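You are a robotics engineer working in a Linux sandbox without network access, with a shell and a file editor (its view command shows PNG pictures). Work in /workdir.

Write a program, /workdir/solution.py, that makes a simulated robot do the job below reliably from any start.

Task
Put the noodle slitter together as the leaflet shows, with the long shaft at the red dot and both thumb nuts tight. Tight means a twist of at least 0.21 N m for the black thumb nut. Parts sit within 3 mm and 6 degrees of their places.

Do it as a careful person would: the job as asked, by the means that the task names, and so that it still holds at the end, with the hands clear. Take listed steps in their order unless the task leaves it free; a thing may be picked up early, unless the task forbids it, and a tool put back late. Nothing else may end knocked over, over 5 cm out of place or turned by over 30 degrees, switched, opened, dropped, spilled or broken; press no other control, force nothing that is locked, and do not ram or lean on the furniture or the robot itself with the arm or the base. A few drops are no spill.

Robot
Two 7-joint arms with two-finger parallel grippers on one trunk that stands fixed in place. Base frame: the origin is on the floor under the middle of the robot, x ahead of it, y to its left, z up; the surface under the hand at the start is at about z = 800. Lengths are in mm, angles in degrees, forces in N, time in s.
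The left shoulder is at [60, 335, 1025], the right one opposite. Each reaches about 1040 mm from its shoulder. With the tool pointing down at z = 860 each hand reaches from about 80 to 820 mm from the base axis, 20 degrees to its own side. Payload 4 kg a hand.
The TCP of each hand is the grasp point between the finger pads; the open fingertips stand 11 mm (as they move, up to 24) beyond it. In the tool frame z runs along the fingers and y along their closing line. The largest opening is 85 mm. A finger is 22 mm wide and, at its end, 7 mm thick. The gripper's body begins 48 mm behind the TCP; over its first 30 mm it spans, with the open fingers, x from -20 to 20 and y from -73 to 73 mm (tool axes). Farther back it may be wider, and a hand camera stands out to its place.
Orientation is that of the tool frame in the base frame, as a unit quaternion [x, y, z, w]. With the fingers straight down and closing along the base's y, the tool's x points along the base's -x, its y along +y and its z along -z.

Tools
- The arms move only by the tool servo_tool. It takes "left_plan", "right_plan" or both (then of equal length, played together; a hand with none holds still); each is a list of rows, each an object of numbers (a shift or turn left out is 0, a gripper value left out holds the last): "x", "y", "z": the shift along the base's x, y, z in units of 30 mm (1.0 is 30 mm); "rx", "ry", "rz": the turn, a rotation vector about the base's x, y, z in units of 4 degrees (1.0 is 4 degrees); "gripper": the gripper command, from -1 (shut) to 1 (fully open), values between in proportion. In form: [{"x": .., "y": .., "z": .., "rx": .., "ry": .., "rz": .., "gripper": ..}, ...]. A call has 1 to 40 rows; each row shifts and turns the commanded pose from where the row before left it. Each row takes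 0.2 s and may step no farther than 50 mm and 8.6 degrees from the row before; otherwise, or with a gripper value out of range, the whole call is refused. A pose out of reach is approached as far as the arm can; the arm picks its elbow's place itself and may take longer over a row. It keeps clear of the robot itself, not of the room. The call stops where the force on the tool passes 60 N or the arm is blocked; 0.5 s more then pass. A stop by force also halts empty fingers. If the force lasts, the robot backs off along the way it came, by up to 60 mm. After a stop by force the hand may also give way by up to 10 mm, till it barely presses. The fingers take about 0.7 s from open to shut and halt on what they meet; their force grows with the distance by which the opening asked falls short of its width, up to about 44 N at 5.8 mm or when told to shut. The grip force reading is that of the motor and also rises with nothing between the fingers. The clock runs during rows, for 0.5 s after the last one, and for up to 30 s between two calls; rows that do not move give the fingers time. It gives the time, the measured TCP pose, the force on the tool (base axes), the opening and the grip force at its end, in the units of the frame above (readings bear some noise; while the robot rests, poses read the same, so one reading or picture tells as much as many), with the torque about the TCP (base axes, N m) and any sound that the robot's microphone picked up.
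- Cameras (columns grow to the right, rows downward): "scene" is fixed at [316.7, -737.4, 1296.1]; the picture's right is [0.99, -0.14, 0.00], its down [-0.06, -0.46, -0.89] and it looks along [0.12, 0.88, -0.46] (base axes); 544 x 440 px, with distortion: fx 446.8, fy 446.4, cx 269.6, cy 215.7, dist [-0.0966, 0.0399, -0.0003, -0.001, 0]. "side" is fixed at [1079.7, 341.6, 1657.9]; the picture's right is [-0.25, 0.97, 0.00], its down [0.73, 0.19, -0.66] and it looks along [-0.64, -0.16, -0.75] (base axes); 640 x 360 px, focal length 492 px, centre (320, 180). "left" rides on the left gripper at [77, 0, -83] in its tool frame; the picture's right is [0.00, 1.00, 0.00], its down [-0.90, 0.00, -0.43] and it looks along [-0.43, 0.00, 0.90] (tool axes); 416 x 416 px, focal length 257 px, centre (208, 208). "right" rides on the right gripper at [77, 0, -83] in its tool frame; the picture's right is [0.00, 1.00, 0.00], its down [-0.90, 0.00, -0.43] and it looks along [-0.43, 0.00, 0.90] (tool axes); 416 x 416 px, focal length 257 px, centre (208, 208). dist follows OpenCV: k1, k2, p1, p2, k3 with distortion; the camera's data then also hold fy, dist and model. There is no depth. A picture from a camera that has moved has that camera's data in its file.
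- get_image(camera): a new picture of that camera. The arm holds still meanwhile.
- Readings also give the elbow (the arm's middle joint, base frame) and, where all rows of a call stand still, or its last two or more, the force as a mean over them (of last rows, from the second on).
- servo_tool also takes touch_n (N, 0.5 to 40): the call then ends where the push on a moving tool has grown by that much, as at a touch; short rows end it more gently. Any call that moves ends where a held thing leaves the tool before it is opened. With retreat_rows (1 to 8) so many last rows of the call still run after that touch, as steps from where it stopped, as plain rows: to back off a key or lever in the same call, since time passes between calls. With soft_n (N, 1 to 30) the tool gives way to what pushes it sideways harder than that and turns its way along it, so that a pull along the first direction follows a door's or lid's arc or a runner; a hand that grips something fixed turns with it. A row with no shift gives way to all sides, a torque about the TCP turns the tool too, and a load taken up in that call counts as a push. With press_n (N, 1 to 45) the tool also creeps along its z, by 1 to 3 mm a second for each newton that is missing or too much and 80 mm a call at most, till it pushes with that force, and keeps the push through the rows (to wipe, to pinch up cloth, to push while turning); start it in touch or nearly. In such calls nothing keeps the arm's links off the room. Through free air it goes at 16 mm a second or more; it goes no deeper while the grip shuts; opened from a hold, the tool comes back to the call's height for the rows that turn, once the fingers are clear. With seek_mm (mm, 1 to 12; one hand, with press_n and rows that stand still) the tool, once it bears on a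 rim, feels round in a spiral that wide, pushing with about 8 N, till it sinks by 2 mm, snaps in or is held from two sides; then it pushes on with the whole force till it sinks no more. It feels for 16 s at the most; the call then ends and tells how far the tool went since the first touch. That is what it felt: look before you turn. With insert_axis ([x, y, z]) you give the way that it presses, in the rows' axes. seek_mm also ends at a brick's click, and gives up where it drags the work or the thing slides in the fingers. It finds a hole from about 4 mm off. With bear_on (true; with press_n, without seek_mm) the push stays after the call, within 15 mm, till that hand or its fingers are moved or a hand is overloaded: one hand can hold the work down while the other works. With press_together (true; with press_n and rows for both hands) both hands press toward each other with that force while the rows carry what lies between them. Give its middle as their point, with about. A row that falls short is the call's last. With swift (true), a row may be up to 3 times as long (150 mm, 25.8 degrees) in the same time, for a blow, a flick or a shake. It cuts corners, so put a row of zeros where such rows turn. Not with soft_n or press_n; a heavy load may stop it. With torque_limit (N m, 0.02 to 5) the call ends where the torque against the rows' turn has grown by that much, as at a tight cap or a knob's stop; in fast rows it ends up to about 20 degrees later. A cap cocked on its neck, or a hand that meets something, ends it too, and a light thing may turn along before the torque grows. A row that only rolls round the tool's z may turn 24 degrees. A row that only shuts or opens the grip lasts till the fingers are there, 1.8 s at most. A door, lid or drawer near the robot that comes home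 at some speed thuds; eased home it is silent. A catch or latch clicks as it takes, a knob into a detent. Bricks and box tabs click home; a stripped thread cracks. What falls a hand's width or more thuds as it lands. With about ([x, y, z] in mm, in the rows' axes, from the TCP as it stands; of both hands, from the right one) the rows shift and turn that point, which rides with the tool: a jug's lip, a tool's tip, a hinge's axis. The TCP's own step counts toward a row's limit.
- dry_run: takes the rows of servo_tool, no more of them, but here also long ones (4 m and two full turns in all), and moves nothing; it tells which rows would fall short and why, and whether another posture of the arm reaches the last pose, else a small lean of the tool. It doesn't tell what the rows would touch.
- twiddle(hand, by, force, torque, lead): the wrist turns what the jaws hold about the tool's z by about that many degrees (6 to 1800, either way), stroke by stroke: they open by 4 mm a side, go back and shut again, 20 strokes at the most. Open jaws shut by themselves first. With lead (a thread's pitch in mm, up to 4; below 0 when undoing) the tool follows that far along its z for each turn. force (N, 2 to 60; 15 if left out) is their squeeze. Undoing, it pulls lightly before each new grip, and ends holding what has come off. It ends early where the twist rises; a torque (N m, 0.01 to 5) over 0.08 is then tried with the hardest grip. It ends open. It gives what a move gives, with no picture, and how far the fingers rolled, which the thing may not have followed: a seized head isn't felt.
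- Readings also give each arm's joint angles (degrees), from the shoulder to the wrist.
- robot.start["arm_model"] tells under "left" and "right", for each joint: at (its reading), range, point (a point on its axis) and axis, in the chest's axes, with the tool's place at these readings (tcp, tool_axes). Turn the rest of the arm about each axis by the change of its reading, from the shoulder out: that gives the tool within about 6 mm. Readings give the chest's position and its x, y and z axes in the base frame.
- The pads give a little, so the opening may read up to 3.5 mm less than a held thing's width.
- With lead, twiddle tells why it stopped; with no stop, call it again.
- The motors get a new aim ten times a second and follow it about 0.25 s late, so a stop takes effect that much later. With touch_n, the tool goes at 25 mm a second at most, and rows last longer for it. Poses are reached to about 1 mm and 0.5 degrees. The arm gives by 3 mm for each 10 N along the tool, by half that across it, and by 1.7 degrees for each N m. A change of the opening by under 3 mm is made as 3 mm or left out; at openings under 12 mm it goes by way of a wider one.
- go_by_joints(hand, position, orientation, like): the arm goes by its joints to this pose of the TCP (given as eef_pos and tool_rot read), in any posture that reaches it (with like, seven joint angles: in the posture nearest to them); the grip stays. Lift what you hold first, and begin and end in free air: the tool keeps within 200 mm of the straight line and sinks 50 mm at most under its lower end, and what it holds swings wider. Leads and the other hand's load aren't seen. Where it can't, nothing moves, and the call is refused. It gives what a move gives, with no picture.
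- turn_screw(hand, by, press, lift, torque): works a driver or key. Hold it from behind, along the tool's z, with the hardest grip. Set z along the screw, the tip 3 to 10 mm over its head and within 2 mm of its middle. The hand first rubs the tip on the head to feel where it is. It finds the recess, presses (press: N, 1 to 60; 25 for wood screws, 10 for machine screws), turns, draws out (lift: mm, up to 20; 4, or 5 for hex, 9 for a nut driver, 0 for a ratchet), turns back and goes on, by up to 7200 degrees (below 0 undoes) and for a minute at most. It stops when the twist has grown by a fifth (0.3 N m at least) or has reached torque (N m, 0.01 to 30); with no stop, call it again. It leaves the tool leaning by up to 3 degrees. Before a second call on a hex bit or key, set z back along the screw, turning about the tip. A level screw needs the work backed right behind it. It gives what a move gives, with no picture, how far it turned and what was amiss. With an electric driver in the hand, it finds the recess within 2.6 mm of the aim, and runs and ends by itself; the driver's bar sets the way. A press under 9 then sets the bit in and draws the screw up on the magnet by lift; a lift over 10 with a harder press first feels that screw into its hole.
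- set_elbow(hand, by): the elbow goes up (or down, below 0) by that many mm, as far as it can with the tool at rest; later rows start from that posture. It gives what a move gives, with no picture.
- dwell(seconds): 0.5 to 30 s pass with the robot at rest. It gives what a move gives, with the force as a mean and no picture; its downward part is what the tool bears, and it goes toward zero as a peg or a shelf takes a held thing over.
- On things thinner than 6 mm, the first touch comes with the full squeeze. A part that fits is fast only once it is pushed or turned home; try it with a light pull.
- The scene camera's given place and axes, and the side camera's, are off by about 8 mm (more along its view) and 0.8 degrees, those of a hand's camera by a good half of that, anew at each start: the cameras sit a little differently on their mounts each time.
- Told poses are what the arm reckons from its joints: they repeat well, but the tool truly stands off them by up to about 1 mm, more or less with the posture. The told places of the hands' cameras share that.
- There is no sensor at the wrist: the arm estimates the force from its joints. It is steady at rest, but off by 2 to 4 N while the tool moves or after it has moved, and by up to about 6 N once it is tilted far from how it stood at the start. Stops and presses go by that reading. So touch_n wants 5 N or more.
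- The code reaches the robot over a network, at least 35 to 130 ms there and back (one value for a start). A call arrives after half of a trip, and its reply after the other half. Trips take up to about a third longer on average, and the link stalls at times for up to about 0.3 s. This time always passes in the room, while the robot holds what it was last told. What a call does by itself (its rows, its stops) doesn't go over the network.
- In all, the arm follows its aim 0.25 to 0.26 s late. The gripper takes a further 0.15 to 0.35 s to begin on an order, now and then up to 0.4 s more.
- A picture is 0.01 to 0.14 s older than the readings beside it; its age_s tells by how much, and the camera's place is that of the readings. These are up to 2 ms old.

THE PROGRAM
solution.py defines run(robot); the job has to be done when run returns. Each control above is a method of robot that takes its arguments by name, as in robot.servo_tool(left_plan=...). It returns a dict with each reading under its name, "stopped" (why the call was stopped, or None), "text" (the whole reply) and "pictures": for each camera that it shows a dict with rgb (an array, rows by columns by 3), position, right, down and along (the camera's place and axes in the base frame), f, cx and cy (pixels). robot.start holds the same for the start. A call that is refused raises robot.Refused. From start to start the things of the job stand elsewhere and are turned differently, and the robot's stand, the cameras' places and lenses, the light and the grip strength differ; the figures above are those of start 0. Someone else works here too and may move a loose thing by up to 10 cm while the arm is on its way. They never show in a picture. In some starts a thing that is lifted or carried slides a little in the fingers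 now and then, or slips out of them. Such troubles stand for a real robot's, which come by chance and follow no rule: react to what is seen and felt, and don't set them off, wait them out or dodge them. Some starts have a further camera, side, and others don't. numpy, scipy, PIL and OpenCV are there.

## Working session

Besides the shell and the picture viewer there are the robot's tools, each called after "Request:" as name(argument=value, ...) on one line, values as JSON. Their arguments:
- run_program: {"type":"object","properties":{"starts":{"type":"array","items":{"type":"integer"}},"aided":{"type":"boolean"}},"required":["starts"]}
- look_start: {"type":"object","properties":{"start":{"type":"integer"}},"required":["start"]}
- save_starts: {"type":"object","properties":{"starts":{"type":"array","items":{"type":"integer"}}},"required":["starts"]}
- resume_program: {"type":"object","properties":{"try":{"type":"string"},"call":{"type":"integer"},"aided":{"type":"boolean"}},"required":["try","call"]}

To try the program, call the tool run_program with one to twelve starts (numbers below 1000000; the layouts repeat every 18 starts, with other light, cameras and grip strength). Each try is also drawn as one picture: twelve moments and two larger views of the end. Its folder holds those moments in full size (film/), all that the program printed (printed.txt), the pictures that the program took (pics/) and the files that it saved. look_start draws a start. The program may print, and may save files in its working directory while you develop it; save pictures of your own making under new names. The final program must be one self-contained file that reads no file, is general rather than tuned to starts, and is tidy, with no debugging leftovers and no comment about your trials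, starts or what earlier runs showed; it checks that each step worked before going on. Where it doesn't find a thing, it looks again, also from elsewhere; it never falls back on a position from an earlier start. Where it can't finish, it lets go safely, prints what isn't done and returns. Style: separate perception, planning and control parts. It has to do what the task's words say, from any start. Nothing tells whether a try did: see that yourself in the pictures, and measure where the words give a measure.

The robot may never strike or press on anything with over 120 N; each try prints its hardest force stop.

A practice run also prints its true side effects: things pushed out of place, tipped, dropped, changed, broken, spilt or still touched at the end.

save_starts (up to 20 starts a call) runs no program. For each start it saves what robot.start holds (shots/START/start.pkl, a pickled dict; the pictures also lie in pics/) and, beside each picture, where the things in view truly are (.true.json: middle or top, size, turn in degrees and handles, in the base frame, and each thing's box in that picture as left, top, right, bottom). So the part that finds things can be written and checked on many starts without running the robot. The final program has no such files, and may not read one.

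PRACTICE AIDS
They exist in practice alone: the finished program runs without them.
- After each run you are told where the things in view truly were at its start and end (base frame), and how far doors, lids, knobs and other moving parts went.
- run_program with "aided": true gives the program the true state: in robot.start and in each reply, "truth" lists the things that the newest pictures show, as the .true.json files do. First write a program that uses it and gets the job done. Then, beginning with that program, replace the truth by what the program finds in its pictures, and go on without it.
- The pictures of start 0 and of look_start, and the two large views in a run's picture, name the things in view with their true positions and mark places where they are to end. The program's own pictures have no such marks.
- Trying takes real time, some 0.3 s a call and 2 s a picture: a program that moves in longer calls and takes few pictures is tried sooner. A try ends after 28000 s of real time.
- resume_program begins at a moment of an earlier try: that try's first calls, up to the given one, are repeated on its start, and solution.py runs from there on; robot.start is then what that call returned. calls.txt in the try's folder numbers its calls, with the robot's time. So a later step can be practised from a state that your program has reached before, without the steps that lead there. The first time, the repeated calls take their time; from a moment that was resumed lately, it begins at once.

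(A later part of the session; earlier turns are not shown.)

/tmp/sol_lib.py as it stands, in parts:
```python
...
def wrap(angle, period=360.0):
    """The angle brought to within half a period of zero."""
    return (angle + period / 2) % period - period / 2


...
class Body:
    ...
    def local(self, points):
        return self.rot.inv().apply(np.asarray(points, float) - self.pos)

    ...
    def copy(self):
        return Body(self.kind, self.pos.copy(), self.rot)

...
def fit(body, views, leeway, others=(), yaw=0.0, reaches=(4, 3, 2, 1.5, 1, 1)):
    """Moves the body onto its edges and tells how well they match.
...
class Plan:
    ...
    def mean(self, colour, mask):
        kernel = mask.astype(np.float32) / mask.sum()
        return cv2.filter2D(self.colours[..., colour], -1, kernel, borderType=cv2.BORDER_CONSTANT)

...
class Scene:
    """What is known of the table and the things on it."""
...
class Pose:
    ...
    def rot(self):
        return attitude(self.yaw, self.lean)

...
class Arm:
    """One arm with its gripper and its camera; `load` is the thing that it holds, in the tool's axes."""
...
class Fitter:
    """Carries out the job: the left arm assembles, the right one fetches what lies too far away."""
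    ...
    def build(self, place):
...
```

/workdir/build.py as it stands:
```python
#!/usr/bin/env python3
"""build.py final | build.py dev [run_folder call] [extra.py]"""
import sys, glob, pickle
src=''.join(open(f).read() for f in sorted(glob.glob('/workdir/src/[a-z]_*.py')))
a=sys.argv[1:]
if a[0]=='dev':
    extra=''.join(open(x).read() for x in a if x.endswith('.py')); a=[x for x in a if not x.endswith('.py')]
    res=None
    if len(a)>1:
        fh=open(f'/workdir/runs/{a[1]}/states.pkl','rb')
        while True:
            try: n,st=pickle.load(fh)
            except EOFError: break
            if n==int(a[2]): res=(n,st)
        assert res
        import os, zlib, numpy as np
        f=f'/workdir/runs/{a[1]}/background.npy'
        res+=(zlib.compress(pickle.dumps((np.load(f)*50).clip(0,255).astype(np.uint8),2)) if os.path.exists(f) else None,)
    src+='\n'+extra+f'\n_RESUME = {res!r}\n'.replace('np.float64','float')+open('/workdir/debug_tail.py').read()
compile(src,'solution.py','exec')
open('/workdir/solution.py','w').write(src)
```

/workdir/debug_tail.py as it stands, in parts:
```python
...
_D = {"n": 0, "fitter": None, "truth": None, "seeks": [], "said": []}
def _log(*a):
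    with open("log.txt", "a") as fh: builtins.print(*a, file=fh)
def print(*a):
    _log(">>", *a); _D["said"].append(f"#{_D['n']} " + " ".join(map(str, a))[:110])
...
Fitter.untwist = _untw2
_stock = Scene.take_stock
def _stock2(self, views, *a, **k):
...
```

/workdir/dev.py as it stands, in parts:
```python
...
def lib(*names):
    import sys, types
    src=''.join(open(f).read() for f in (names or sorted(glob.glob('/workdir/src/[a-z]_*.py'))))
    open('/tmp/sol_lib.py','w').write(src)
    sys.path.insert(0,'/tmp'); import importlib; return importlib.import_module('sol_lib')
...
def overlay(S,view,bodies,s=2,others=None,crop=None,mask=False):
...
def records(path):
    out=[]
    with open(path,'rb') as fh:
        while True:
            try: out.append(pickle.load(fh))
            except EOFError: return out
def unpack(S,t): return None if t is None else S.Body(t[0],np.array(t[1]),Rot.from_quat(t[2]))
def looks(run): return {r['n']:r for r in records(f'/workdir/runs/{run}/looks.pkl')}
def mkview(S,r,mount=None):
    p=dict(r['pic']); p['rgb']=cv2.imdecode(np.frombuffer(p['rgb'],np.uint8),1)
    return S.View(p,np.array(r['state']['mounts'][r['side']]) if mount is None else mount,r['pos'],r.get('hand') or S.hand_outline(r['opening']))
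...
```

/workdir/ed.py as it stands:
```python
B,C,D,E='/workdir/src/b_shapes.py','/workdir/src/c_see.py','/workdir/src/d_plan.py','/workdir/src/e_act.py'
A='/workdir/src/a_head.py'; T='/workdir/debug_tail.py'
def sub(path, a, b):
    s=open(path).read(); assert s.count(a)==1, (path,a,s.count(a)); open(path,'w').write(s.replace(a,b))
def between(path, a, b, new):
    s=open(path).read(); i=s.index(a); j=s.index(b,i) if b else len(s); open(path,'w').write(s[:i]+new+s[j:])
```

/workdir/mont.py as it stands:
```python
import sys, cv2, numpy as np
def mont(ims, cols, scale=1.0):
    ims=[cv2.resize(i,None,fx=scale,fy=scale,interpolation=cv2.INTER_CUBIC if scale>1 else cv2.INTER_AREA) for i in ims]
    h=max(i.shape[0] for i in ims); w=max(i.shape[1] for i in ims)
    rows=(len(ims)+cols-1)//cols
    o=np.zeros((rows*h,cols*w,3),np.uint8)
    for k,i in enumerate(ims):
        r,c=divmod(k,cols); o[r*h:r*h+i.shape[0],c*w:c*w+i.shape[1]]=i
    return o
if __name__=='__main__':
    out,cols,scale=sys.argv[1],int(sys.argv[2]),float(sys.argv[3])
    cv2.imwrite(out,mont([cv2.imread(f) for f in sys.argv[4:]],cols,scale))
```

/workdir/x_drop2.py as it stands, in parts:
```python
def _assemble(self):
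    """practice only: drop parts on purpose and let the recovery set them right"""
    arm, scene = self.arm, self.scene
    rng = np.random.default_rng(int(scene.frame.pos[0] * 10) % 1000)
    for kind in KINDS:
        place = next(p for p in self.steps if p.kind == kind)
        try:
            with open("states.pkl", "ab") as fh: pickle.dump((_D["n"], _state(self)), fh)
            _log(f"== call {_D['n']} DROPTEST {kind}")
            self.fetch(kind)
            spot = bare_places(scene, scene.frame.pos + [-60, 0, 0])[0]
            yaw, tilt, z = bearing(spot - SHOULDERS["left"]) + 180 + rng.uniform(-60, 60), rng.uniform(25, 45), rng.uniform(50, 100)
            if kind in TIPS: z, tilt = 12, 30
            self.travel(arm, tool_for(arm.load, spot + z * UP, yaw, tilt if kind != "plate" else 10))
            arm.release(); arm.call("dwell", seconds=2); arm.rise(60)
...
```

View /workdir/v/a.png

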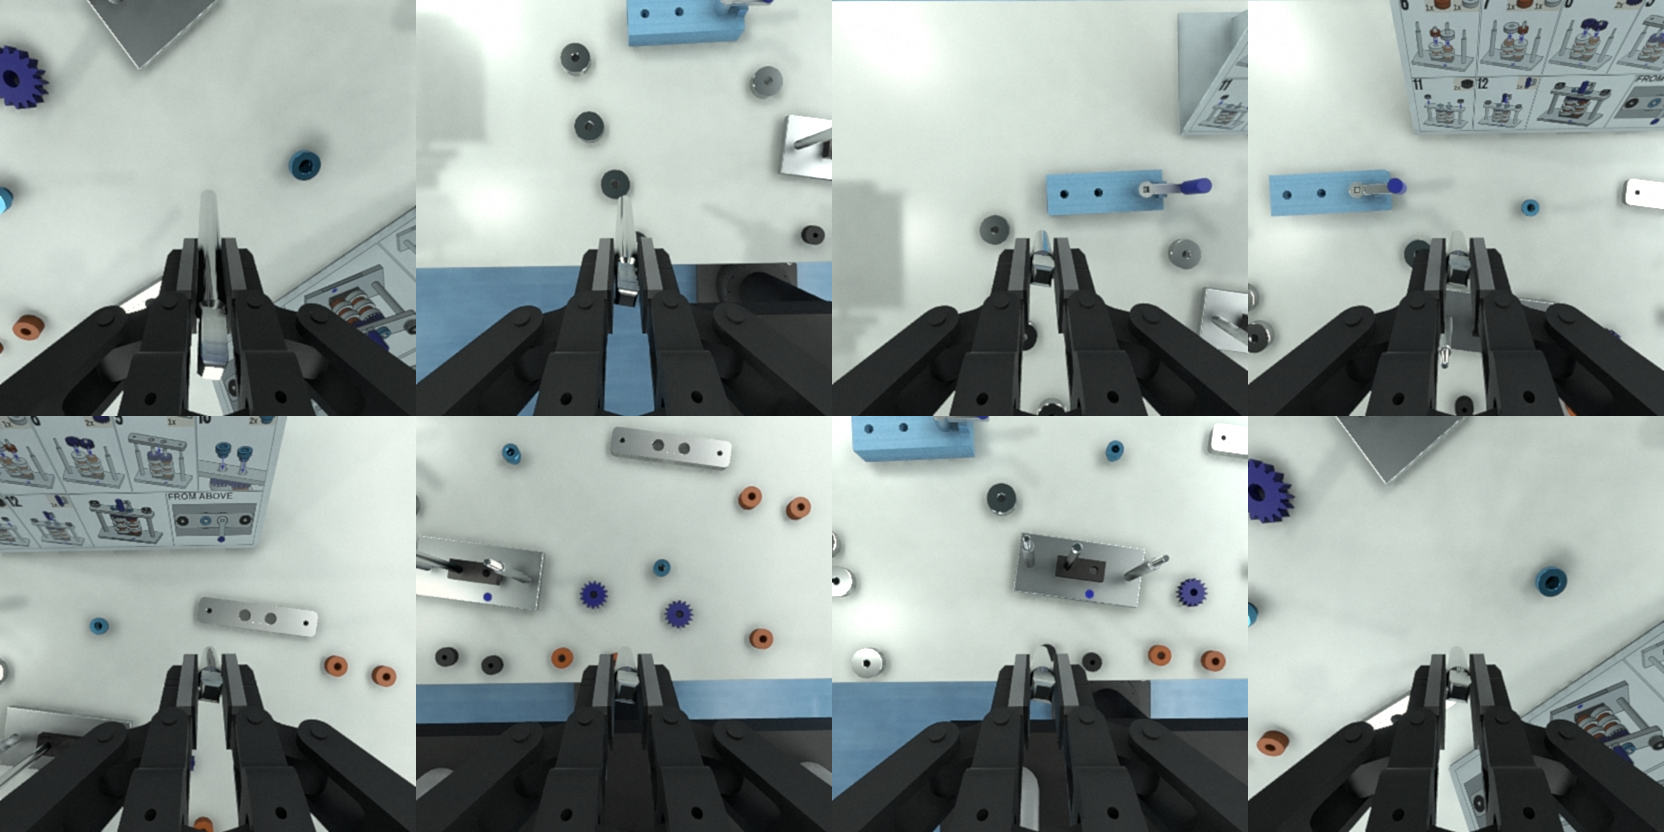

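```bash
cd /workdir && cat >> /tmp/add.py <<'EOF'
EOF
python3 - <<'EOF'
from ed import *
sub(T,'''_stock = Scene.take_stock''','''_isat = Arm.is_at
def _isat2(self, goal):
    r = _isat(self, goal)
    if not r: _log(f"  #{_D['n']} NOT AT {self.side} goal {goal.pos} yaw {goal.yaw:.1f} lean {goal.lean:.1f} off {self.pos-goal.pos} turn {(self.rot*goal.rot.inv()).as_rotvec(degrees=True)} joints {self.joints.round()}")
    return r
Arm.is_at = _isat2
_stock = Scene.take_stock''')
open('x_one.py','w').write('''def _assemble(self):
    global ATTEMPTS
    ATTEMPTS = 1
    self.build(self.steps[len(self.scene.built)])
Fitter.assemble = _assemble
Fitter.withdraw = lambda self: None
''')
EOF
python3 build.py dev 019_start49 209 x_one.py
```

```text
(no output)
```

Request:
resume_program(try="019_start49", call=209, aided=true)

```text
start 49: the program ran to its end; ended at 667 s after 13 calls; force stops 0; side effects: cassette drive is still touched; picture: runs/020_start49/film.png
truly, at the start (base frame, mm): slitter frame middle [441.0, 219.0, 865.0], turned -98.0 degrees; short shaft middle [644.0, 524.0, 861.0], turned -88.0 degrees; long shaft middle [646.0, 474.0, 871.0], turned -88.0 degrees; steel slitting ring middle [389.0, 564.0, 806.0], turned -146.0 degrees; blue spacer middle [553.0, -198.0, 806.0], turned -109.0 degrees; steel slitting ring middle [551.0, 336.0, 806.0], turned -162.0 degrees; blue spacer middle [335.0, -214.0, 806.0], turned 83.0 degrees; steel slitting ring middle [590.0, 630.0, 806.0], turned 169.0 degrees; blue spacer middle [536.0, -273.0, 806.0], turned -24.0 degrees; steel slitting ring middle [485.0, 610.0, 806.0], turned 127.0 degrees; blue spacer middle [300.0, 12.0, 806.0], turned 126.0 degrees; steel slitting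 ring middle [302.0, 543.0, 806.0], turned -61.0 degrees; blue spacer middle [310.0, 95.0, 806.0], turned -179.0 degrees; red gear middle [375.0, -86.0, 806.0], turned -25.0 degrees; red gear middle [406.0, 45.0, 806.0], turned 107.0 degrees; bearing plate middle [630.0, -77.0, 805.0], turned 82.0 degrees
truly, at the end (base frame, mm): slitter frame middle [441.0, 219.0, 865.0], turned -98.0 degrees; short shaft middle [444.0, 239.0, 869.0], turned -65.0 degrees; long shaft middle [438.0, 202.0, 891.0], turned 161.0 degrees; steel slitting ring middle [389.0, 564.0, 806.0], turned -146.0 degrees; blue spacer middle [553.0, -198.0, 806.0], turned -109.0 degrees; steel slitting ring middle [551.0, 336.0, 806.0], turned -162.0 degrees; blue spacer middle [335.0, -214.0, 806.0], turned 83.0 degrees; steel slitting ring middle [590.0, 630.0, 806.0], turned 169.0 degrees; blue spacer middle [536.0, -273.0, 806.0], turned -24.0 degrees; steel slitting ring middle [485.0, 610.0, 806.0], turned 127.0 degrees; blue spacer middle [300.0, 12.0, 806.0], turned 126.0 degrees; steel slitting ring middle [302.0, 543.0, 806.0], turned -61.0 degrees; blue spacer middle [310.0, 95.0, 806.0], turned -179.0 degrees; red gear middle [375.0, -86.0, 806.0], turned -25.0 degrees; red gear middle [406.0, 45.0, 806.0], turned 107.0 degrees; bearing plate middle [630.0, -77.0, 805.0], turned 82.0 degrees
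#222 Trouble with the long shaft: the left arm does not get there
#222 Stopped: the long shaft could not be fitted
#222 Not fitted: long shaft, ring, spacer, ring, spacer, ring, spacer, ring, spacer, ring, spacer, gear, gear, plat
END calls 222 t 666.9 pecks [] untwists 1
```

```bash
cd /workdir && cut -c1-260 runs/020_start49/log.txt
```

```text
== call 209 t=None step 1 build long shaft
  fit#211 refit_loose rack m=0.42 pos [644.96 465.01 799.65] d [-0.13  0.19  0.  ] yaw -87.7 (+0.0) tilt 0.0
  fit#211 refit_loose long shaft m=0.62 pos [643.98 474.54 805.9 ] d [-0.33 -0.54  0.08] yaw -87.7 (+0.0) tilt 0.0
  #213 servo_tool {'touch_n': 8.0} pos [644.1, 474.7, 897.5] F [1.3, 1.1, 0.7] Tz 0.1 w 29.4 stop=  
  #214 grip 0 -> 11.5 pos [644.2 474.5 897.6]
  fit#217 find_load long shaft m=0.42 pos [570.56  93.9  859.81] d [-0.23 -0.24  0.  ] yaw 33.6 (+0.0) tilt 0.3
  fit#217 find_load long shaft m=0.57 pos [569.57  95.   859.37] d [-1.22  0.86 -0.43] yaw 33.6 (-0.0) tilt 0.4
  #219 NOT AT left goal [437.44 199.42 937.34] yaw 81.7 lean 0.1 off [ 0.76 -0.52  6.66] turn [-0.43  0.04  0.29] joints [  5.  20. -18. 103.   7.  58.  72.]
  #221 untwist left load=long shaft [  5.  20. -18. 103.   7.  58.  72.] -> [18. 12. -1. 76.  0. 92.  1.]
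  #222 NOT AT left goal [437.44 199.42 937.34] yaw 81.7 lean 0.1 off [0.76 0.08 5.36] turn [-0.12 -0.15  0.45] joints [ 10.  19. -12. 104.   5.  57.  74.]
>> Trouble with the long shaft: the left arm does not get there
>> Stopped: the long shaft could not be fitted
>> Not fitted: long shaft, ring, spacer, ring, spacer, ring, spacer, ring, spacer, ring, spacer, gear, gear, plate, bush, bush, nut, nut, crank
END calls 222 t 666.9 seeks []
```

```bash
cd /workdir && grep -h ">> Trouble" runs/01[2-9]*/log.txt | sed 's/.*: the/the/' | cut -c1-70 | sort | uniq -c | sort -rn; for r in 46 48; do grep -B7 -A12 "fingers missed" runs/019_start$r/log.txt | cut -c1-220; echo; done; grep -B3 -A8 "frame is not" runs/01[2-9]*/log.txt | cut -c1-250 | head -40
```

```text
      9 the fingers missed the spacer
      7 the spacer is not where it was
      6 the ring slipped out of the fingers
      6 the fingers missed the ring
      5 there is no room to take hold of the spacer
      5 the ring is not at its place
      5 the fingers missed the plate
      5 >> Trouble with the spacer: no spacer is in sight
      5 >> Trouble with the long shaft: no long shaft is in sight
      4 the spacer is not at its place
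      4 the long shaft did not go on
      4 the left arm does not get there
      4 >> Trouble with the crank: no crank is in sight
      3 the top of the long shaft is not to be seen
      3 the robot refused: row 1 steps farther than a row can; nothing moved
      2 the spacer slipped out of the fingers
      2 the short shaft slipped out of the fingers
      2 the long shaft slipped out of the fingers
      2 the gear stands 11 mm too high
      2 the gear is not at its place
      2 the crank did not go on
      2 >> Trouble with the ring: no ring is in sight
      1 the short shaft did not go on
      1 the robot refused: it found no way there; nothing moved
      1 the plate stands 17 mm too high
      1 the plate is not where it was
      1 the nut is not where it was
      1 the long shaft is not at its place
      1 the long shaft does not sit well in the fingers
      1 the gear stands 10 mm too high
      1 the fingers met something beside the ring
      1 the fingers did not get down beside the ring
      1 the crank is not at its place
      1 the arm was blocked; the commanded pose is now the measured one
  fit#159 refit_frame frame m=0.70 pos [487.48 200.69 799.69] d [0.09 0.   0.  ] yaw -91.7 (-0.0) tilt 0.0 TRUE [488.0, 200.0, 865.0] foot 800.0 yaw -92.0 tilt 0
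  fit#159 find_built ring m=0.76 pos [486.6  180.81 838.33] d [-0.3   0.11  0.44] yaw -91.7 (+0.0) tilt 0.5 TRUE [487.0, 180.0, 844.0] foot 838.0 yaw 141.0 tilt 0
  fit#159 find_built ring m=0.70 pos [486.21 179.95 842.65] d [-0.68 -0.74 -7.25] yaw -91.6 (+0.0) tilt 0.9 TRUE [487.0, 180.0, 844.0] foot 838.0 yaw 141.0 tilt 0
== call 159 t=346.1 step 5 build spacer
  fit#161 refit_loose spacer m=0.85 pos [355.03 -47.38 799.69] d [-0.67  0.59  0.  ] yaw 0.0 (-0.0) tilt 0.0 TRUE [355.0, -48.0, 806.0] foot 800.0 yaw 33.0 tilt 0
  #163 servo_tool {'touch_n': 8.0} pos [354.9, -47.2, 825.7] F [-1.5, -2.2, -0.4] Tz 0.03 w 50.0 stop=  
  #164 grip 0 -> 0.0 pos [355.4 -47.5 826.6]
>> Trouble with the spacer: the fingers missed the spacer
== call 164 t=354.2 step 5 recover spacer
  #165 grip 85 -> 85.3 pos [ 330.1 -480.  1120.9]
  #166 grip 16 -> 15.8 pos [355.4 -47.5 826.6]
  #169 untwist right load=None [-106.   16.  -96.   92.   16.   89.   10.] -> [ 9. 12. -2. 76.  0. 92.  1.]
  stock table 799.7 (array([487.62, 200.35, 799.69]), -91.7) (array([573.7 , 475.69, 799.69]), -100.7) 15 built 5 lack {}
  PLACES []
STRAY spacer 194 [393.0, 7.0, 806.0] views [188, 190, 192, 194] 0.95 [392.46   7.12 805.69] tilt 0 to 0  TRUE [393.0, 6.0, 806.0] foot 800.0 yaw 34.0 tilt 0 [(0, 0.95), (90, 0.54)]
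STRAY spacer 203 [392.0, 7.0, 806.0] views [197, 199, 201, 203] 0.93 [392.53   6.83 805.69] tilt 0 to 0  TRUE [393.0, 6.0, 806.0] foot 800.0 yaw 34.0 tilt 0 [(0, 0.93), (90, 0.49)]
  fit#205 refit_loose spacer m=0.86 pos [392.04   6.67 799.69] d [-1.69  0.24  0.  ] yaw 0.0 (+0.0) tilt 0.0 TRUE [393.0, 6.0, 806.0] foot 800.0 yaw 34.0 tilt 0
  #207 servo_tool {'touch_n': 8.0} pos [391.7, 6.2, 825.8] F [0.5, -0.1, 1.6] Tz -0.05 w 50.4 stop=  
  #208 grip 0 -> 32.0 pos [391.8   6.1 826. ]
  fit#211 find_load spacer m=0.56 pos [489.41 250.96 959.19] d [-0.1  0.   0. ] yaw -91.3 (+0.0) tilt 0.3 TRUE [490.0, 250.0, 965.0] foot 959.0 yaw -57.0 tilt 0

  fit#134 refit_frame frame m=0.66 pos [662.01 180.92 800.09] d [0.15 0.41 0.  ] yaw -110.0 (+0.1) tilt 0.0 TRUE [661.0, 181.0, 865.0] foot 800.0 yaw -110.0 tilt 0
  fit#134 find_built ring m=0.66 pos [655.32 163.   838.46] d [0.17 0.86 0.17] yaw -110.1 (-0.0) tilt 0.6 TRUE [654.0, 164.0, 844.0] foot 838.0 yaw -82.0 tilt 0
  fit#134 find_built ring m=0.58 pos [655.94 163.73 842.62] d [ 0.78  1.6  -7.66] yaw -110.0 (+0.0) tilt 0.2 TRUE [654.0, 164.0, 844.0] foot 838.0 yaw -82.0 tilt 0
== call 134 t=298.6 step 5 build spacer
  fit#136 refit_loose spacer m=0.83 pos [644.9   30.35 800.09] d [0.21 0.94 0.  ] yaw 0.0 (-0.0) tilt 0.0 TRUE [644.0, 31.0, 806.0] foot 800.0 yaw 33.0 tilt 0
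  #138 servo_tool {'touch_n': 8.0} pos [645.2, 30.1, 826.3] F [-0.5, -1.4, 0.7] Tz 0.02 w 50.4 stop=  
  #139 grip 0 -> 0.0 pos [645.2  30.1 826.2]
>> Trouble with the spacer: the fingers missed the spacer
== call 139 t=310.1 step 5 recover spacer
  #140 grip 85 -> 85.1 pos [ 329.6 -479.9 1120.8]
  #141 grip 16 -> 16.0 pos [645.2  30.1 826.2]
  stock table 800.1 (array([661.57, 180.59, 800.09]), -110.0) (array([668.23, 451.75, 800.09]), -74.4) 15 built 5 lack {}
  PLACES [([642.0, 30.0], 0.14)]
STRAY spacer 167 [648.0, -21.0, 806.0] views [161, 163, 165, 167] 0.95 [647.88 -21.02 806.09] tilt 0 to 0  TRUE [647.0, -20.0, 806.0] foot 800.0 yaw 36.0 tilt 0 [(0, 0.95), (90, 0.56)]
STRAY spacer 176 [648.0, -21.0, 806.0] views [170, 172, 174, 176] 0.94 [647.68 -20.63 806.09] tilt 0 to 0  TRUE [647.0, -20.0, 806.0] foot 800.0 yaw 36.0 tilt 0 [(0, 0.94), (90, 0.5)]
  fit#178 refit_loose spacer m=0.85 pos [647.51 -20.24 800.09] d [-0.57  1.59  0.  ] yaw 0.0 (+0.0) tilt 0.0 TRUE [647.0, -20.0, 806.0] foot 800.0 yaw 36.0 tilt 0
  #180 servo_tool {'touch_n': 8.0} pos [647.5, -20.1, 826.5] F [-1.7, -2.5, -0.1] Tz -0.1 w 50.4 stop=  
  #181 grip 0 -> 31.7 pos [647.6 -20.6 827.1]
  fit#184 find_load spacer m=0.64 pos [658.79 169.63 959.79] d [ 0.23 -0.08  0.  ] yaw 145.1 (+0.0) tilt 0.6 TRUE [658.0, 171.0, 966.0] foot 960.0 yaw -179.0 tilt 0
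  fit#184 find_load spacer m=0.67 pos [658.79 169.52 959.48] d [ 0.23 -0.19 -0.31] yaw 145.1 (+0.0) tilt 1.2 TRUE [658.0, 171.0, 966.0] foot 960.0 yaw -179.0 tilt 0
```

```bash
cd /workdir && cat > t21.py <<'EOF'
"""frame refits in sight views: loose fit against a held-back fit"""
from dev import *
import sys
S=lib(); rows=[]; ims=[]
for run in sorted(glob.glob('runs/019_*')+glob.glob('runs/015_*')):
    L=looks(run[5:])
    for f in records(run+'/fits.pkl'):
        if f['why']!='refit_frame' or f['n'] not in L or L[f['n']]['why']!='sight': continue
        r=L[f['n']]; v=mkview(S,r); others=[unpack(S,o) for o in f['others']]; kind=others[-1].kind
        if kind in ('ring','spacer') and f['n']%3: continue
        b0=unpack(S,f['before']); a=b0.copy(); ma=S.fit(a,[v],S.ON_TABLE,others)
        b=b0.copy(); mb=S.fit(b,[v],(1,1,0,0,0,0.3),others,reaches=(1.5,1.5,1,1))
        da=b0.local(a.pos); db=b0.local(b.pos)
        rows.append((kind,ma,mb,np.linalg.norm(da),np.linalg.norm(db),abs(S.wrap(a.yaw-b0.yaw))))
        if np.linalg.norm(a.pos-b.pos)>0.5 or abs(S.wrap(a.yaw-b.yaw))>0.5: print(run[-2:],f['n'],kind,f"loose {ma:.2f} {da[:2]} {S.wrap(a.yaw-b0.yaw):.1f} | tight {mb:.2f} {db[:2]} {S.wrap(b.yaw-b0.yaw):.1f}")
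        if run[-2:]=='47' and kind=='plate': ims=[overlay(S,v,[x],2,others) for x in (a,b)]
for k in S.COUNT:
    R=np.array([r[1:] for r in rows if r[0]==k]); print(k,len(R),'mean',R.mean(0),'min',R.min(0)[:2],'max',R.max(0)[2:])
cv2.imwrite('v/a.png',mont(ims,2))
EOF
python3 t21.py
```

```text
27 150 spacer loose 0.52 [0.66 0.03] 0.0 | tight 0.54 [-0.04  0.1 ] 0.0
27 361 plate loose 0.56 [-0.17  1.14] 1.2 | tight 0.59 [-0.29 -0.07] -0.0
27 396 bush loose 0.53 [-1.54  0.99] 0.1 | tight 0.46 [-1.31  0.52] 0.0
28 358 plate loose 0.78 [ 0.22 -1.36] 0.9 | tight 0.77 [ 0.19 -0.67] 0.2
29 384 plate loose 0.64 [ 0.16 -1.49] 1.3 | tight 0.65 [ 0.2  -0.23] 0.0
31 485 plate loose 0.60 [ 0.21 -1.02] 1.2 | tight 0.58 [0.27 0.12] -0.0
31 576 nut loose 0.55 [ 2.24 -0.9 ] 0.0 | tight 0.52 [ 1.49 -0.59] 0.1
32 277 gear loose 0.76 [ 1.32 -0.33] -0.1 | tight 0.75 [ 0.8 -0.3] -0.1
32 440 crank loose 0.79 [-0.52 -1.33] 0.2 | tight 0.69 [-0.14 -0.44] -0.1
43 371 plate loose 0.71 [ 0.18 -2.32] 1.9 | tight 0.70 [ 0.14 -0.45] 0.2
44 334 plate loose 0.71 [-0.19  1.22] 0.9 | tight 0.70 [-0.13  0.44] 0.3
44 361 bush loose 0.77 [0.63 0.51] -0.0 | tight 0.79 [0.01 0.52] 0.1
44 394 bush loose 0.80 [-1.76  0.36] 0.4 | tight 0.80 [-1.11  0.33] 0.3
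44 456 crank loose 0.72 [-1.26 -0.72] -0.2 | tight 0.69 [-0.55 -0.36] 0.2
45 318 plate loose 0.71 [-0.24  1.66] 1.3 | tight 0.72 [-0.24  0.24] 0.1
45 405 nut loose 0.77 [0.75 0.15] -0.0 | tight 0.76 [0.08 0.07] -0.1
46 384 plate loose 0.74 [-0.03 -2.27] 2.0 | tight 0.70 [-0.08 -0.37] 0.2
46 475 nut loose 0.58 [-1.03 -0.55] -0.0 | tight 0.68 [ 0.05 -0.4 ] -0.0
47 396 plate loose 0.50 [ 0.08 -2.58] 2.8 | tight 0.52 [ 0.06 -0.15] 0.1
48 434 plate loose 0.67 [-0.12  0.9 ] 0.7 | tight 0.65 [-0.07  0.13] 0.1
48 525 nut loose 0.65 [1.22 0.54] -0.1 | tight 0.62 [0.1  0.47] -0.0
short shaft 16 mean [0.69 0.7  0.38 0.36 0.12] min [0.49 0.52] max [0.69 0.66 0.26]
long shaft 14 mean [0.71 0.71 0.34 0.3  0.14] min [0.54 0.55] max [0.56 0.55 0.33]
ring 23 mean [0.68 0.68 0.34 0.29 0.1 ] min [0.46 0.46] max [1.46 1.19 0.41]
spacer 23 mean [0.69 0.69 0.42 0.33 0.1 ] min [0.48 0.46] max [0.96 0.79 0.34]
gear 25 mean [0.65 0.66 0.39 0.3  0.08] min [0.44 0.45] max [1.36 0.86 0.28]
plate 11 mean [0.67 0.67 1.54 0.37 1.34] min [0.5  0.52] max [2.59 0.7  2.79]
bush 20 mean [0.7  0.69 0.79 0.65 0.12] min [0.53 0.46] max [1.83 1.41 0.43]
nut 20 mean [0.69 0.69 0.96 0.7  0.14] min [0.52 0.51] max [2.41 1.6  0.43]
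crank 10 mean [0.7  0.69 0.99 0.72 0.15] min [0.57 0.56] max [1.62 1.36 0.41]
```

View /workdir/v/a.png

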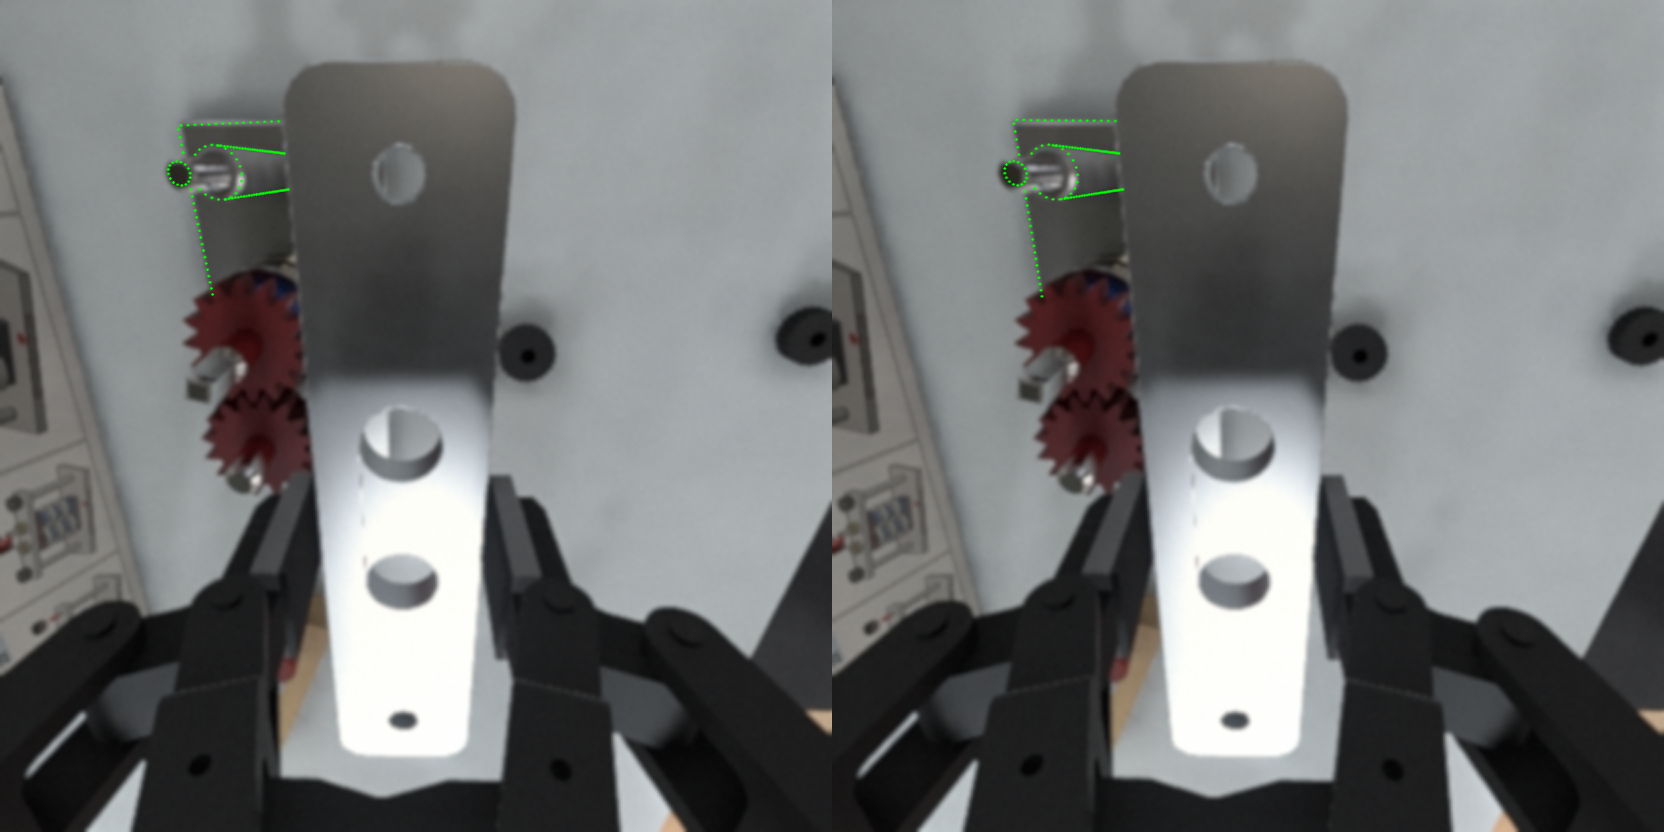

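```bash
cd /workdir && for r in 43 44 48; do awk '/step 19 build/,0' runs/019_start$r/log.txt | grep -v "refit_loose\|grip\|END\|>>" | cut -c1-175 | sed 's/servo_tool//; s/TRUE.*yaw/T yaw/'; echo; done
```

```text
== call 473 t=1269.2 step 19 build crank
  #477  {'touch_n': 8.0} pos [629.0, 357.5, 859.4] F [0.5, 0.9, 0.8] Tz 0.2 w 40.0 stop=  
  fit#481 find_load crank m=0.42 pos [476.91 206.47 960.32] d [-0.05  0.4   0.  ] yaw 176.4 (+0.9) tilt 0.5
  fit#481 find_load crank m=0.72 pos [476.06 206.23 962.2 ] d [-0.9   0.15  1.87] yaw 177.3 (+1.7) tilt 1.1
  fit#481 refit_frame frame m=0.67 pos [485.57 186.72 799.99] d [0.65 0.27 0.  ] yaw -94.0 (+0.2) tilt 0.0 T yaw -94.0 tilt 0
  tip#481 square tip m=0.79 off [ 0.14 -0.64  0.  ] yaw 3.2
  #489 line_up in 7: err [-0.38 -0.19 -0.11] yaw -0.05 lean 0.8
  #490  {'touch_n': 6} pos [484.4, 166.6, 974.0] F [0.1, 1.1, 0.9] Tz 0.14 w 22.0 stop=row 4 (left hand): TOUCH  
  #493 line_up in 1: err [-0.24  0.08 -0.21] yaw -0.05 lean 0.8
  #494  {'touch_n': 6} pos [485.5, 166.4, 974.2] F [-0.4, 0.8, -0.3] Tz 0.07 w 22.0 stop=row 3 (left hand): TOUCH  
  #499 line_up in 3: err [-0.42 -0.06  0.39] yaw -0.04 lean 0.8
  #500  {'touch_n': 6} pos [483.1, 166.4, 964.1] F [-2.9, 0.9, 0.2] Tz 0.21 w 22.0 stop=  
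  #501  {'touch_n': 8.0} pos [483.2, 166.1, 961.6] F [-1.6, 0.8, -1.3] Tz 0.1 w 22.0 stop=row 3 (left hand): TOUCH  
  #503  {'touch_n': 8.0} pos [483.1, 166.4, 958.7] F [-0.3, 1.9, -0.6] Tz 0.05 w 22.0 stop=row 4 (left hand): TOUCH  
  #505  {'press_n': 10, 'seek_mm': 2} pos [483.0, 166.9, 953.8] F [-2.8, 0.2, 8.4] Tz 0.1 w 22.0 stop= ['ouch: [0.1, 0.7, -4.7]'] the left tool went since the first 
  #506  {'touch_n': 8.0} pos [483.0, 167.4, 953.7] F [0.3, -2.2, -0.4] Tz 0.1 w 22.0 stop=row 3 (left hand): TOUCH  
  release crank at [ 18.92  -2.62 124.19]
  fit#512 refit_frame frame m=0.79 pos [485.06 186.92 799.99] d [-0.5  0.2  0. ] yaw -94.1 (+0.2) tilt 0.0 T yaw -94.0 tilt 0
  fit#512 find_built crank m=0.67 pos [482.09 168.83 921.39] d [-1.48  1.86 -1.6 ] yaw 176.0 (+0.3) tilt 1.5

== call 448 t=1194.1 step 19 build crank
  #452  {'touch_n': 8.0} pos [522.6, 424.3, 859.0] F [0.0, 0.0, -1.8] Tz 0.08 w 40.5 stop=  
  fit#456 find_load crank m=0.42 pos [494.66 120.51 958.92] d [0.14 0.06 0.  ] yaw 125.4 (-0.1) tilt 0.2
  fit#456 find_load crank m=0.85 pos [494.39 120.27 959.58] d [-0.13 -0.18  0.66] yaw 125.0 (-0.5) tilt 2.9
  fit#456 refit_frame frame m=0.72 pos [523.65 104.89 800.05] d [0.61 1.32 0.  ] yaw -144.6 (-0.2) tilt 0.0 T yaw -145.0 tilt 0
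  tip#456 square tip m=0.73 off [0.28 1.72 0.  ] yaw 11.9
  #458 line_up in 1: err [-0.41 -0.32  0.18] yaw 0.07 lean 0.1
  #459  {'touch_n': 6} pos [508.8, 91.6, 973.7] F [0.7, 1.1, 0.4] Tz -0.12 w 22.1 stop=row 6 (left hand): TOUCH  
  #462 line_up in 1: err [ 0.29  0.38 -0.92] yaw 0.24 lean 0.1
  #463  {'touch_n': 6} pos [508.2, 91.7, 966.9] F [1.2, -0.2, 0.2] Tz 0.05 w 22.1 stop=  
  #464  {'touch_n': 8.0} pos [508.1, 93.2, 953.3] F [1.4, 0.0, 6.0] Tz -0.09 w 22.1 stop=  
  release crank at [ 19.12   0.19 121.68]
  fit#469 refit_frame frame m=0.74 pos [523.41 105.3  800.05] d [-0.24  0.41  0.  ] yaw -144.8 (-0.4) tilt 0.0 T yaw -145.0 tilt 0
  fit#469 find_built crank m=0.64 pos [505.83  92.82 921.75] d [-1.31 -0.85 -1.3 ] yaw 124.6 (-1.0) tilt 1.1

== call 539 t=1439.1 step 19 build crank
  #543  {'touch_n': 8.0} pos [680.6, 404.4, 859.6] F [-1.9, -0.2, -1.0] Tz 0.03 w 40.3 stop=  
  fit#547 find_load crank m=0.35 pos [660.66 201.32 959.54] d [0.08 0.57 0.  ] yaw 161.3 (+0.9) tilt 0.2
  fit#547 find_load crank m=0.65 pos [658.98 201.18 962.92] d [-1.6   0.43  3.38] yaw 161.0 (+0.7) tilt 0.6
  fit#547 refit_frame frame m=0.63 pos [661.68 180.54 800.09] d [0.51 0.59 0.  ] yaw -110.2 (-0.2) tilt 0.0 T yaw -110.0 tilt 0
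  tip#547 square tip m=0.74 off [-0.12 -0.03  0.  ] yaw -25.5
  #549 line_up in 1: err [-0.12  0.08  0.12] yaw -0.18 lean 0.8
  #550  {'touch_n': 6} pos [657.4, 160.8, 973.7] F [-1.3, -1.3, -2.1] Tz -0.04 w 22.1 stop=row 4 (left hand): TOUCH  
  #555 line_up in 3: err [-0.37  0.42 -0.28] yaw 0.28 lean 0.8
  #556  {'touch_n': 6} pos [658.5, 161.4, 973.6] F [-0.3, 1.0, -0.8] Tz 0.0 w 22.1 stop=row 4 (left hand): TOUCH  
  #561 line_up in 3: err [ 0.34  0.03 -0.48] yaw -0.29 lean 0.8
  #562  {'touch_n': 6} pos [655.2, 160.7, 972.7] F [-1.1, -1.3, -2.3] Tz -0.01 w 22.1 stop=row 5 (left hand): TOUCH  
  #565 line_up in 1: err [-0.34  0.12 -0.58] yaw -0.29 lean 0.8
  #566  {'touch_n': 6} pos [657.4, 161.6, 973.7] F [-0.6, -1.4, -1.9] Tz -0.1 w 22.1 stop=row 5 (left hand): TOUCH  
  #573 line_up in 5: err [0.11 0.34 0.92] yaw 0.39 lean 0.8
  #574  {'touch_n': 6} pos [656.4, 159.3, 973.5] F [0.0, -1.3, -1.0] Tz -0.01 w 22.1 stop=row 5 (left hand): TOUCH  
  #579 line_up in 3: err [ 0.3   0.47 -0.58] yaw 0.17 lean 0.8
  #580  {'touch_n': 6} pos [658.7, 161.6, 973.5] F [-0.8, -2.0, 0.3] Tz 0.07 w 22.1 stop=row 4 (left hand): TOUCH  
  #583 line_up in 1: err [0.16 0.09 0.02] yaw -0.17 lean 0.8
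  #584  {'touch_n': 6} pos [655.4, 159.5, 973.6] F [-0.7, -1.7, -0.1] Tz -0.14 w 22.1 stop=row 4 (left hand): TOUCH  
  #591 line_up in 5: err [-0.15  0.48  0.32] yaw -0.29 lean 0.8
  #592  {'touch_n': 6} pos [657.8, 158.9, 973.5] F [-1.3, -1.2, -1.3] Tz -0.08 w 22.1 stop=row 5 (left hand): TOUCH  
  #597 line_up in 3: err [-0.18  0.47  0.92] yaw -0.40 lean 0.8
  #598  {'touch_n': 6} pos [655.6, 162.4, 963.2] F [-3.7, -1.2, -1.8] Tz -0.02 w 22.1 stop=  
  #599  {'touch_n': 8.0} pos [655.7, 161.8, 953.2] F [-2.1, -1.0, -0.7] Tz -0.01 w 22.1 stop=row 7 (left hand): TOUCH  
  release crank at [ 19.53  -1.2  125.12]
  fit#606 refit_frame frame m=0.56 pos [661.75 180.12 800.09] d [ 0.07 -0.43  0.  ] yaw -110.0 (+0.0) tilt 0.0 T yaw -110.0 tilt 0
  fit#606 find_built crank m=0.69 pos [653.38 161.01 921.37] d [-1.52 -0.32 -1.71] yaw 160.1 (+0.1) tilt 0.9
```

```bash
cd /workdir && cat > t22.py <<'EOF'
"""in-hand fits: shift in the tool's axes per run"""
from dev import *
S=lib()
for run in sorted(glob.glob('runs/019_*')+glob.glob('runs/015_*')):
    L=looks(run[5:]); F=[f for f in records(run+'/fits.pkl') if f['why']=='find_load']; out=[]
    for a,b in zip(F[::2],F[1::2]):
        r=L[b['n']]; rot=Rot.from_quat(r['rot']); b0,b1=unpack(S,b['before']),unpack(S,b['after'])
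        d=rot.inv().apply(b1.pos-b0.pos); t=rot.inv().apply((b1.rot*b0.rot.inv()).as_rotvec(degrees=True))
        taken=np.linalg.norm(b1.pos-unpack(S,a['after']).pos)>2 and b['m']>a['m']+0.1
        out.append(f"{b0.kind[:2]}{'*' if taken else ''}({-d[0]:.1f},{-d[2]:.1f}{f',{t[1]:.0f}' if abs(t[1])>1.5 else ''})")
    print(run[-2:],' '.join(out))
EOF
python3 t22.py
```

```text
26 sh(0.1,0.4) lo(0.4,1.2)
27 sh(-0.5,-0.1) lo(0.5,-0.3) ri(0.0,-0.3) sp(0.7,-0.6) ri(0.0,0.3,-2) sp(1.3,-0.1) ri(0.3,0.1) sp(0.8,-0.2) ri(-0.1,0.6,-2) sp(1.3,-0.5) ri(0.0,0.3,-2) sp(0.5,-0.0) ge(-0.9,1.4) ge(-0.2,1.4) pl(1.0,0.5) bu(0.7,0.3,-2) bu(0.7,0.4,-2) nu(1.3,-1.3) nu(1.3,-0.7) cr(0.9,-0.4,3)
28 sh(-0.0,0.8) lo(-0.2,0.5) ri(0.2,0.8) sp(-0.1,0.4) ri(0.4,1.1) sp*(0.2,2.3) ri(-0.1,0.7) sp(0.0,0.3) ri(0.3,0.2) sp(0.0,0.6) ri(0.0,0.4) sp(0.5,0.3) ge(-0.6,0.7) ge(-0.3,0.7) pl*(0.3,-2.3) bu(0.2,0.6,-2) bu(0.5,0.3,-2) nu(-0.7,0.4) nu*(1.6,-3.8) cr(-0.5,0.5,3)
29 sh(-0.5,0.2) lo(0.6,-0.3) ri(0.1,0.6) sp(0.9,-0.1) ri(0.6,0.2) sp(0.5,0.1) ri(0.7,0.4) sp(0.9,-0.2) ri(0.8,0.5) sp(0.7,0.1) ri(0.2,0.3) sp(0.6,-0.1) ge(-0.6,1.1) ge(-0.4,0.9) pl(0.6,-0.3) bu(1.0,0.9,-2) bu(0.6,0.5,-2) nu(1.1,0.0) nu(0.5,-0.6) cr(0.9,-1.4,2)
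30 sh(-0.1,0.6) lo(0.1,-0.2) ri(0.7,1.5) sp(1.0,-0.0) ri(-0.0,1.9) sp(1.0,0.2) ri(0.3,1.8) sp(0.5,0.4) ri(-0.5,1.8) sp(1.0,0.2) ri*(-0.6,2.2) sp(1.1,-0.1) ge(0.1,0.9) ge(0.4,1.1) ge(-0.0,1.1)
31 sh(-0.1,0.5) lo(-0.4,0.6) ri(1.0,0.2,-2) sp(0.5,-0.3) ri(-0.4,0.2) sp(0.5,-0.4) ri(-0.2,0.5) sp(1.3,-0.5) ri(-0.0,0.1,-2) sp(1.0,-0.3) ri(-0.0,0.2,-2) sp(0.9,-0.5) ge(-0.8,1.7) ge(-1.3,1.2) pl(-0.2,0.9) bu(0.7,0.2,-2) bu(0.6,0.6,-2) nu(1.4,-0.5) nu(1.1,-1.1) cr(0.4,-0.8,3)
32 sh(0.1,0.6) lo(0.5,0.1) ri(0.2,0.5) sp(0.5,0.7,2) ri(-0.3,0.9) sp(0.2,0.3,2) ri(-0.0,0.4) sp(-0.8,0.3,2) ri(-0.2,0.5) sp(0.0,0.4) ri(-0.9,0.4) sp(-0.6,0.4) ge(-0.1,0.4) ge(-0.3,0.5) pl*(0.2,3.4) bu(-0.3,-0.0) bu(-0.4,0.4) nu(0.4,0.9) nu(-0.3,0.3) cr(0.1,-0.0,2)
33 sh(0.7,0.3) lo(-0.0,0.0) ri(-0.0,-0.2) sp(-0.1,-0.1,2) ri(0.1,0.1) sp(0.3,-0.6,2) ri(0.3,0.1) sp(-0.4,0.2,2) ri(-0.8,0.1) sp(0.4,-0.6,2) ri(0.6,-0.3)
43 sh(-0.3,1.5) lo(-0.1,1.2) ri(0.5,0.4) sp(0.2,0.0) ri(0.3,0.2) sp(-0.1,0.3) ri(0.1,0.3) sp(0.2,-0.2) ri(-0.2,0.3) sp(0.1,0.1) ri(0.1,0.2) sp(0.4,0.2) ge(-0.3,0.8) ge(-0.3,0.6) pl(0.2,-0.0) bu(0.5,0.3,-2) bu(0.4,0.6) nu(0.3,-0.4) nu(0.8,-0.6) cr*(-0.9,1.9)
44 sh(0.3,0.1) lo(-1.0,1.0) ri(-0.6,1.1) sp(0.0,0.7) ri(-0.5,1.1) sp(-0.8,0.6,2) ri(-0.6,1.0) sp(0.0,1.0) ri(-0.7,0.5) sp(-0.5,0.7,2) ri(-0.3,0.7) sp(-0.2,1.0) ge(-0.4,1.0) ge(-0.8,0.8) pl(-0.2,0.6) bu(-0.1,0.7) bu(0.4,-0.1) nu(0.3,0.2) nu(0.1,0.5) cr(-0.1,0.7,3)
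45 sh(0.4,0.3) lo(0.3,-0.6) ri(0.3,0.2) sp(0.4,0.6) ri(-0.1,0.7) sp(0.3,-0.1) ri(0.3,0.1) sp(0.5,0.3) ri(-0.5,0.5) sp(0.4,-0.2) ri(-0.4,0.1) sp(0.3,0.3) ge(-0.8,0.9) ge(-1.1,0.6) pl(0.3,0.6) bu(-0.0,0.9) bu(0.6,0.5,-2) nu(0.1,-0.2) nu(0.0,0.2) cr(-0.6,0.3,2)
46 sh(0.3,0.2) lo(0.7,-0.1) ri*(0.1,-6.0,-2) sp(0.3,-0.3) ri(0.7,-0.3,-2) sp(0.0,-0.5) ri(0.5,-0.0) sp(0.4,-0.5) ri(0.7,-0.1) sp(0.3,0.1) ri(0.0,-0.2) sp(0.9,-0.5) ge(-0.4,0.6) ge(-0.5,0.7) pl(0.7,0.0) bu(0.7,0.0,-2) bu(0.2,0.8,-2) nu(0.4,-0.7) nu(0.8,-0.6) cr(1.5,-1.2)
47 sh(0.2,0.2) lo(-0.4,0.6) ri(0.4,1.4) sp(1.5,0.4) ri(0.2,0.9,-2) sp(0.6,0.5) ri(0.0,1.5) sp(0.9,-0.3) ri(1.1,1.1,-2) sp(0.8,0.8) ri(0.2,1.5) sp(0.6,0.2) ge(-0.6,2.0) ge(-1.0,1.8) pl(0.4,1.2)
48 sh(-0.5,0.1) lo(0.4,0.3) ri(0.4,0.7,-2) sp(0.7,-0.3) ri(0.2,0.9) sp(0.1,-0.3) ri(0.6,1.0) sp(1.0,-0.4) ri(0.2,0.8) sp(0.7,-0.1) ri(0.1,1.2) sp(0.5,0.1) ge(-0.1,0.9) ge(-0.3,0.9) pl(0.4,-0.1) bu(0.2,-0.1) bu(0.4,0.0,-2) nu(1.6,-1.1) nu(0.7,-0.5) cr*(-1.6,3.4)
49 sh(-0.7,0.6) sh(7.0,-0.3,-4) lo(-1.5,0.5) lo(-0.3,-1.1)
50 sh(-0.2,1.0) lo(-0.0,-0.1) ri(-0.1,1.0) sp(-0.6,0.8) ri(-0.1,0.8) sp(0.1,0.7,2) ri(-0.2,0.9) sp(-0.0,0.8)
```

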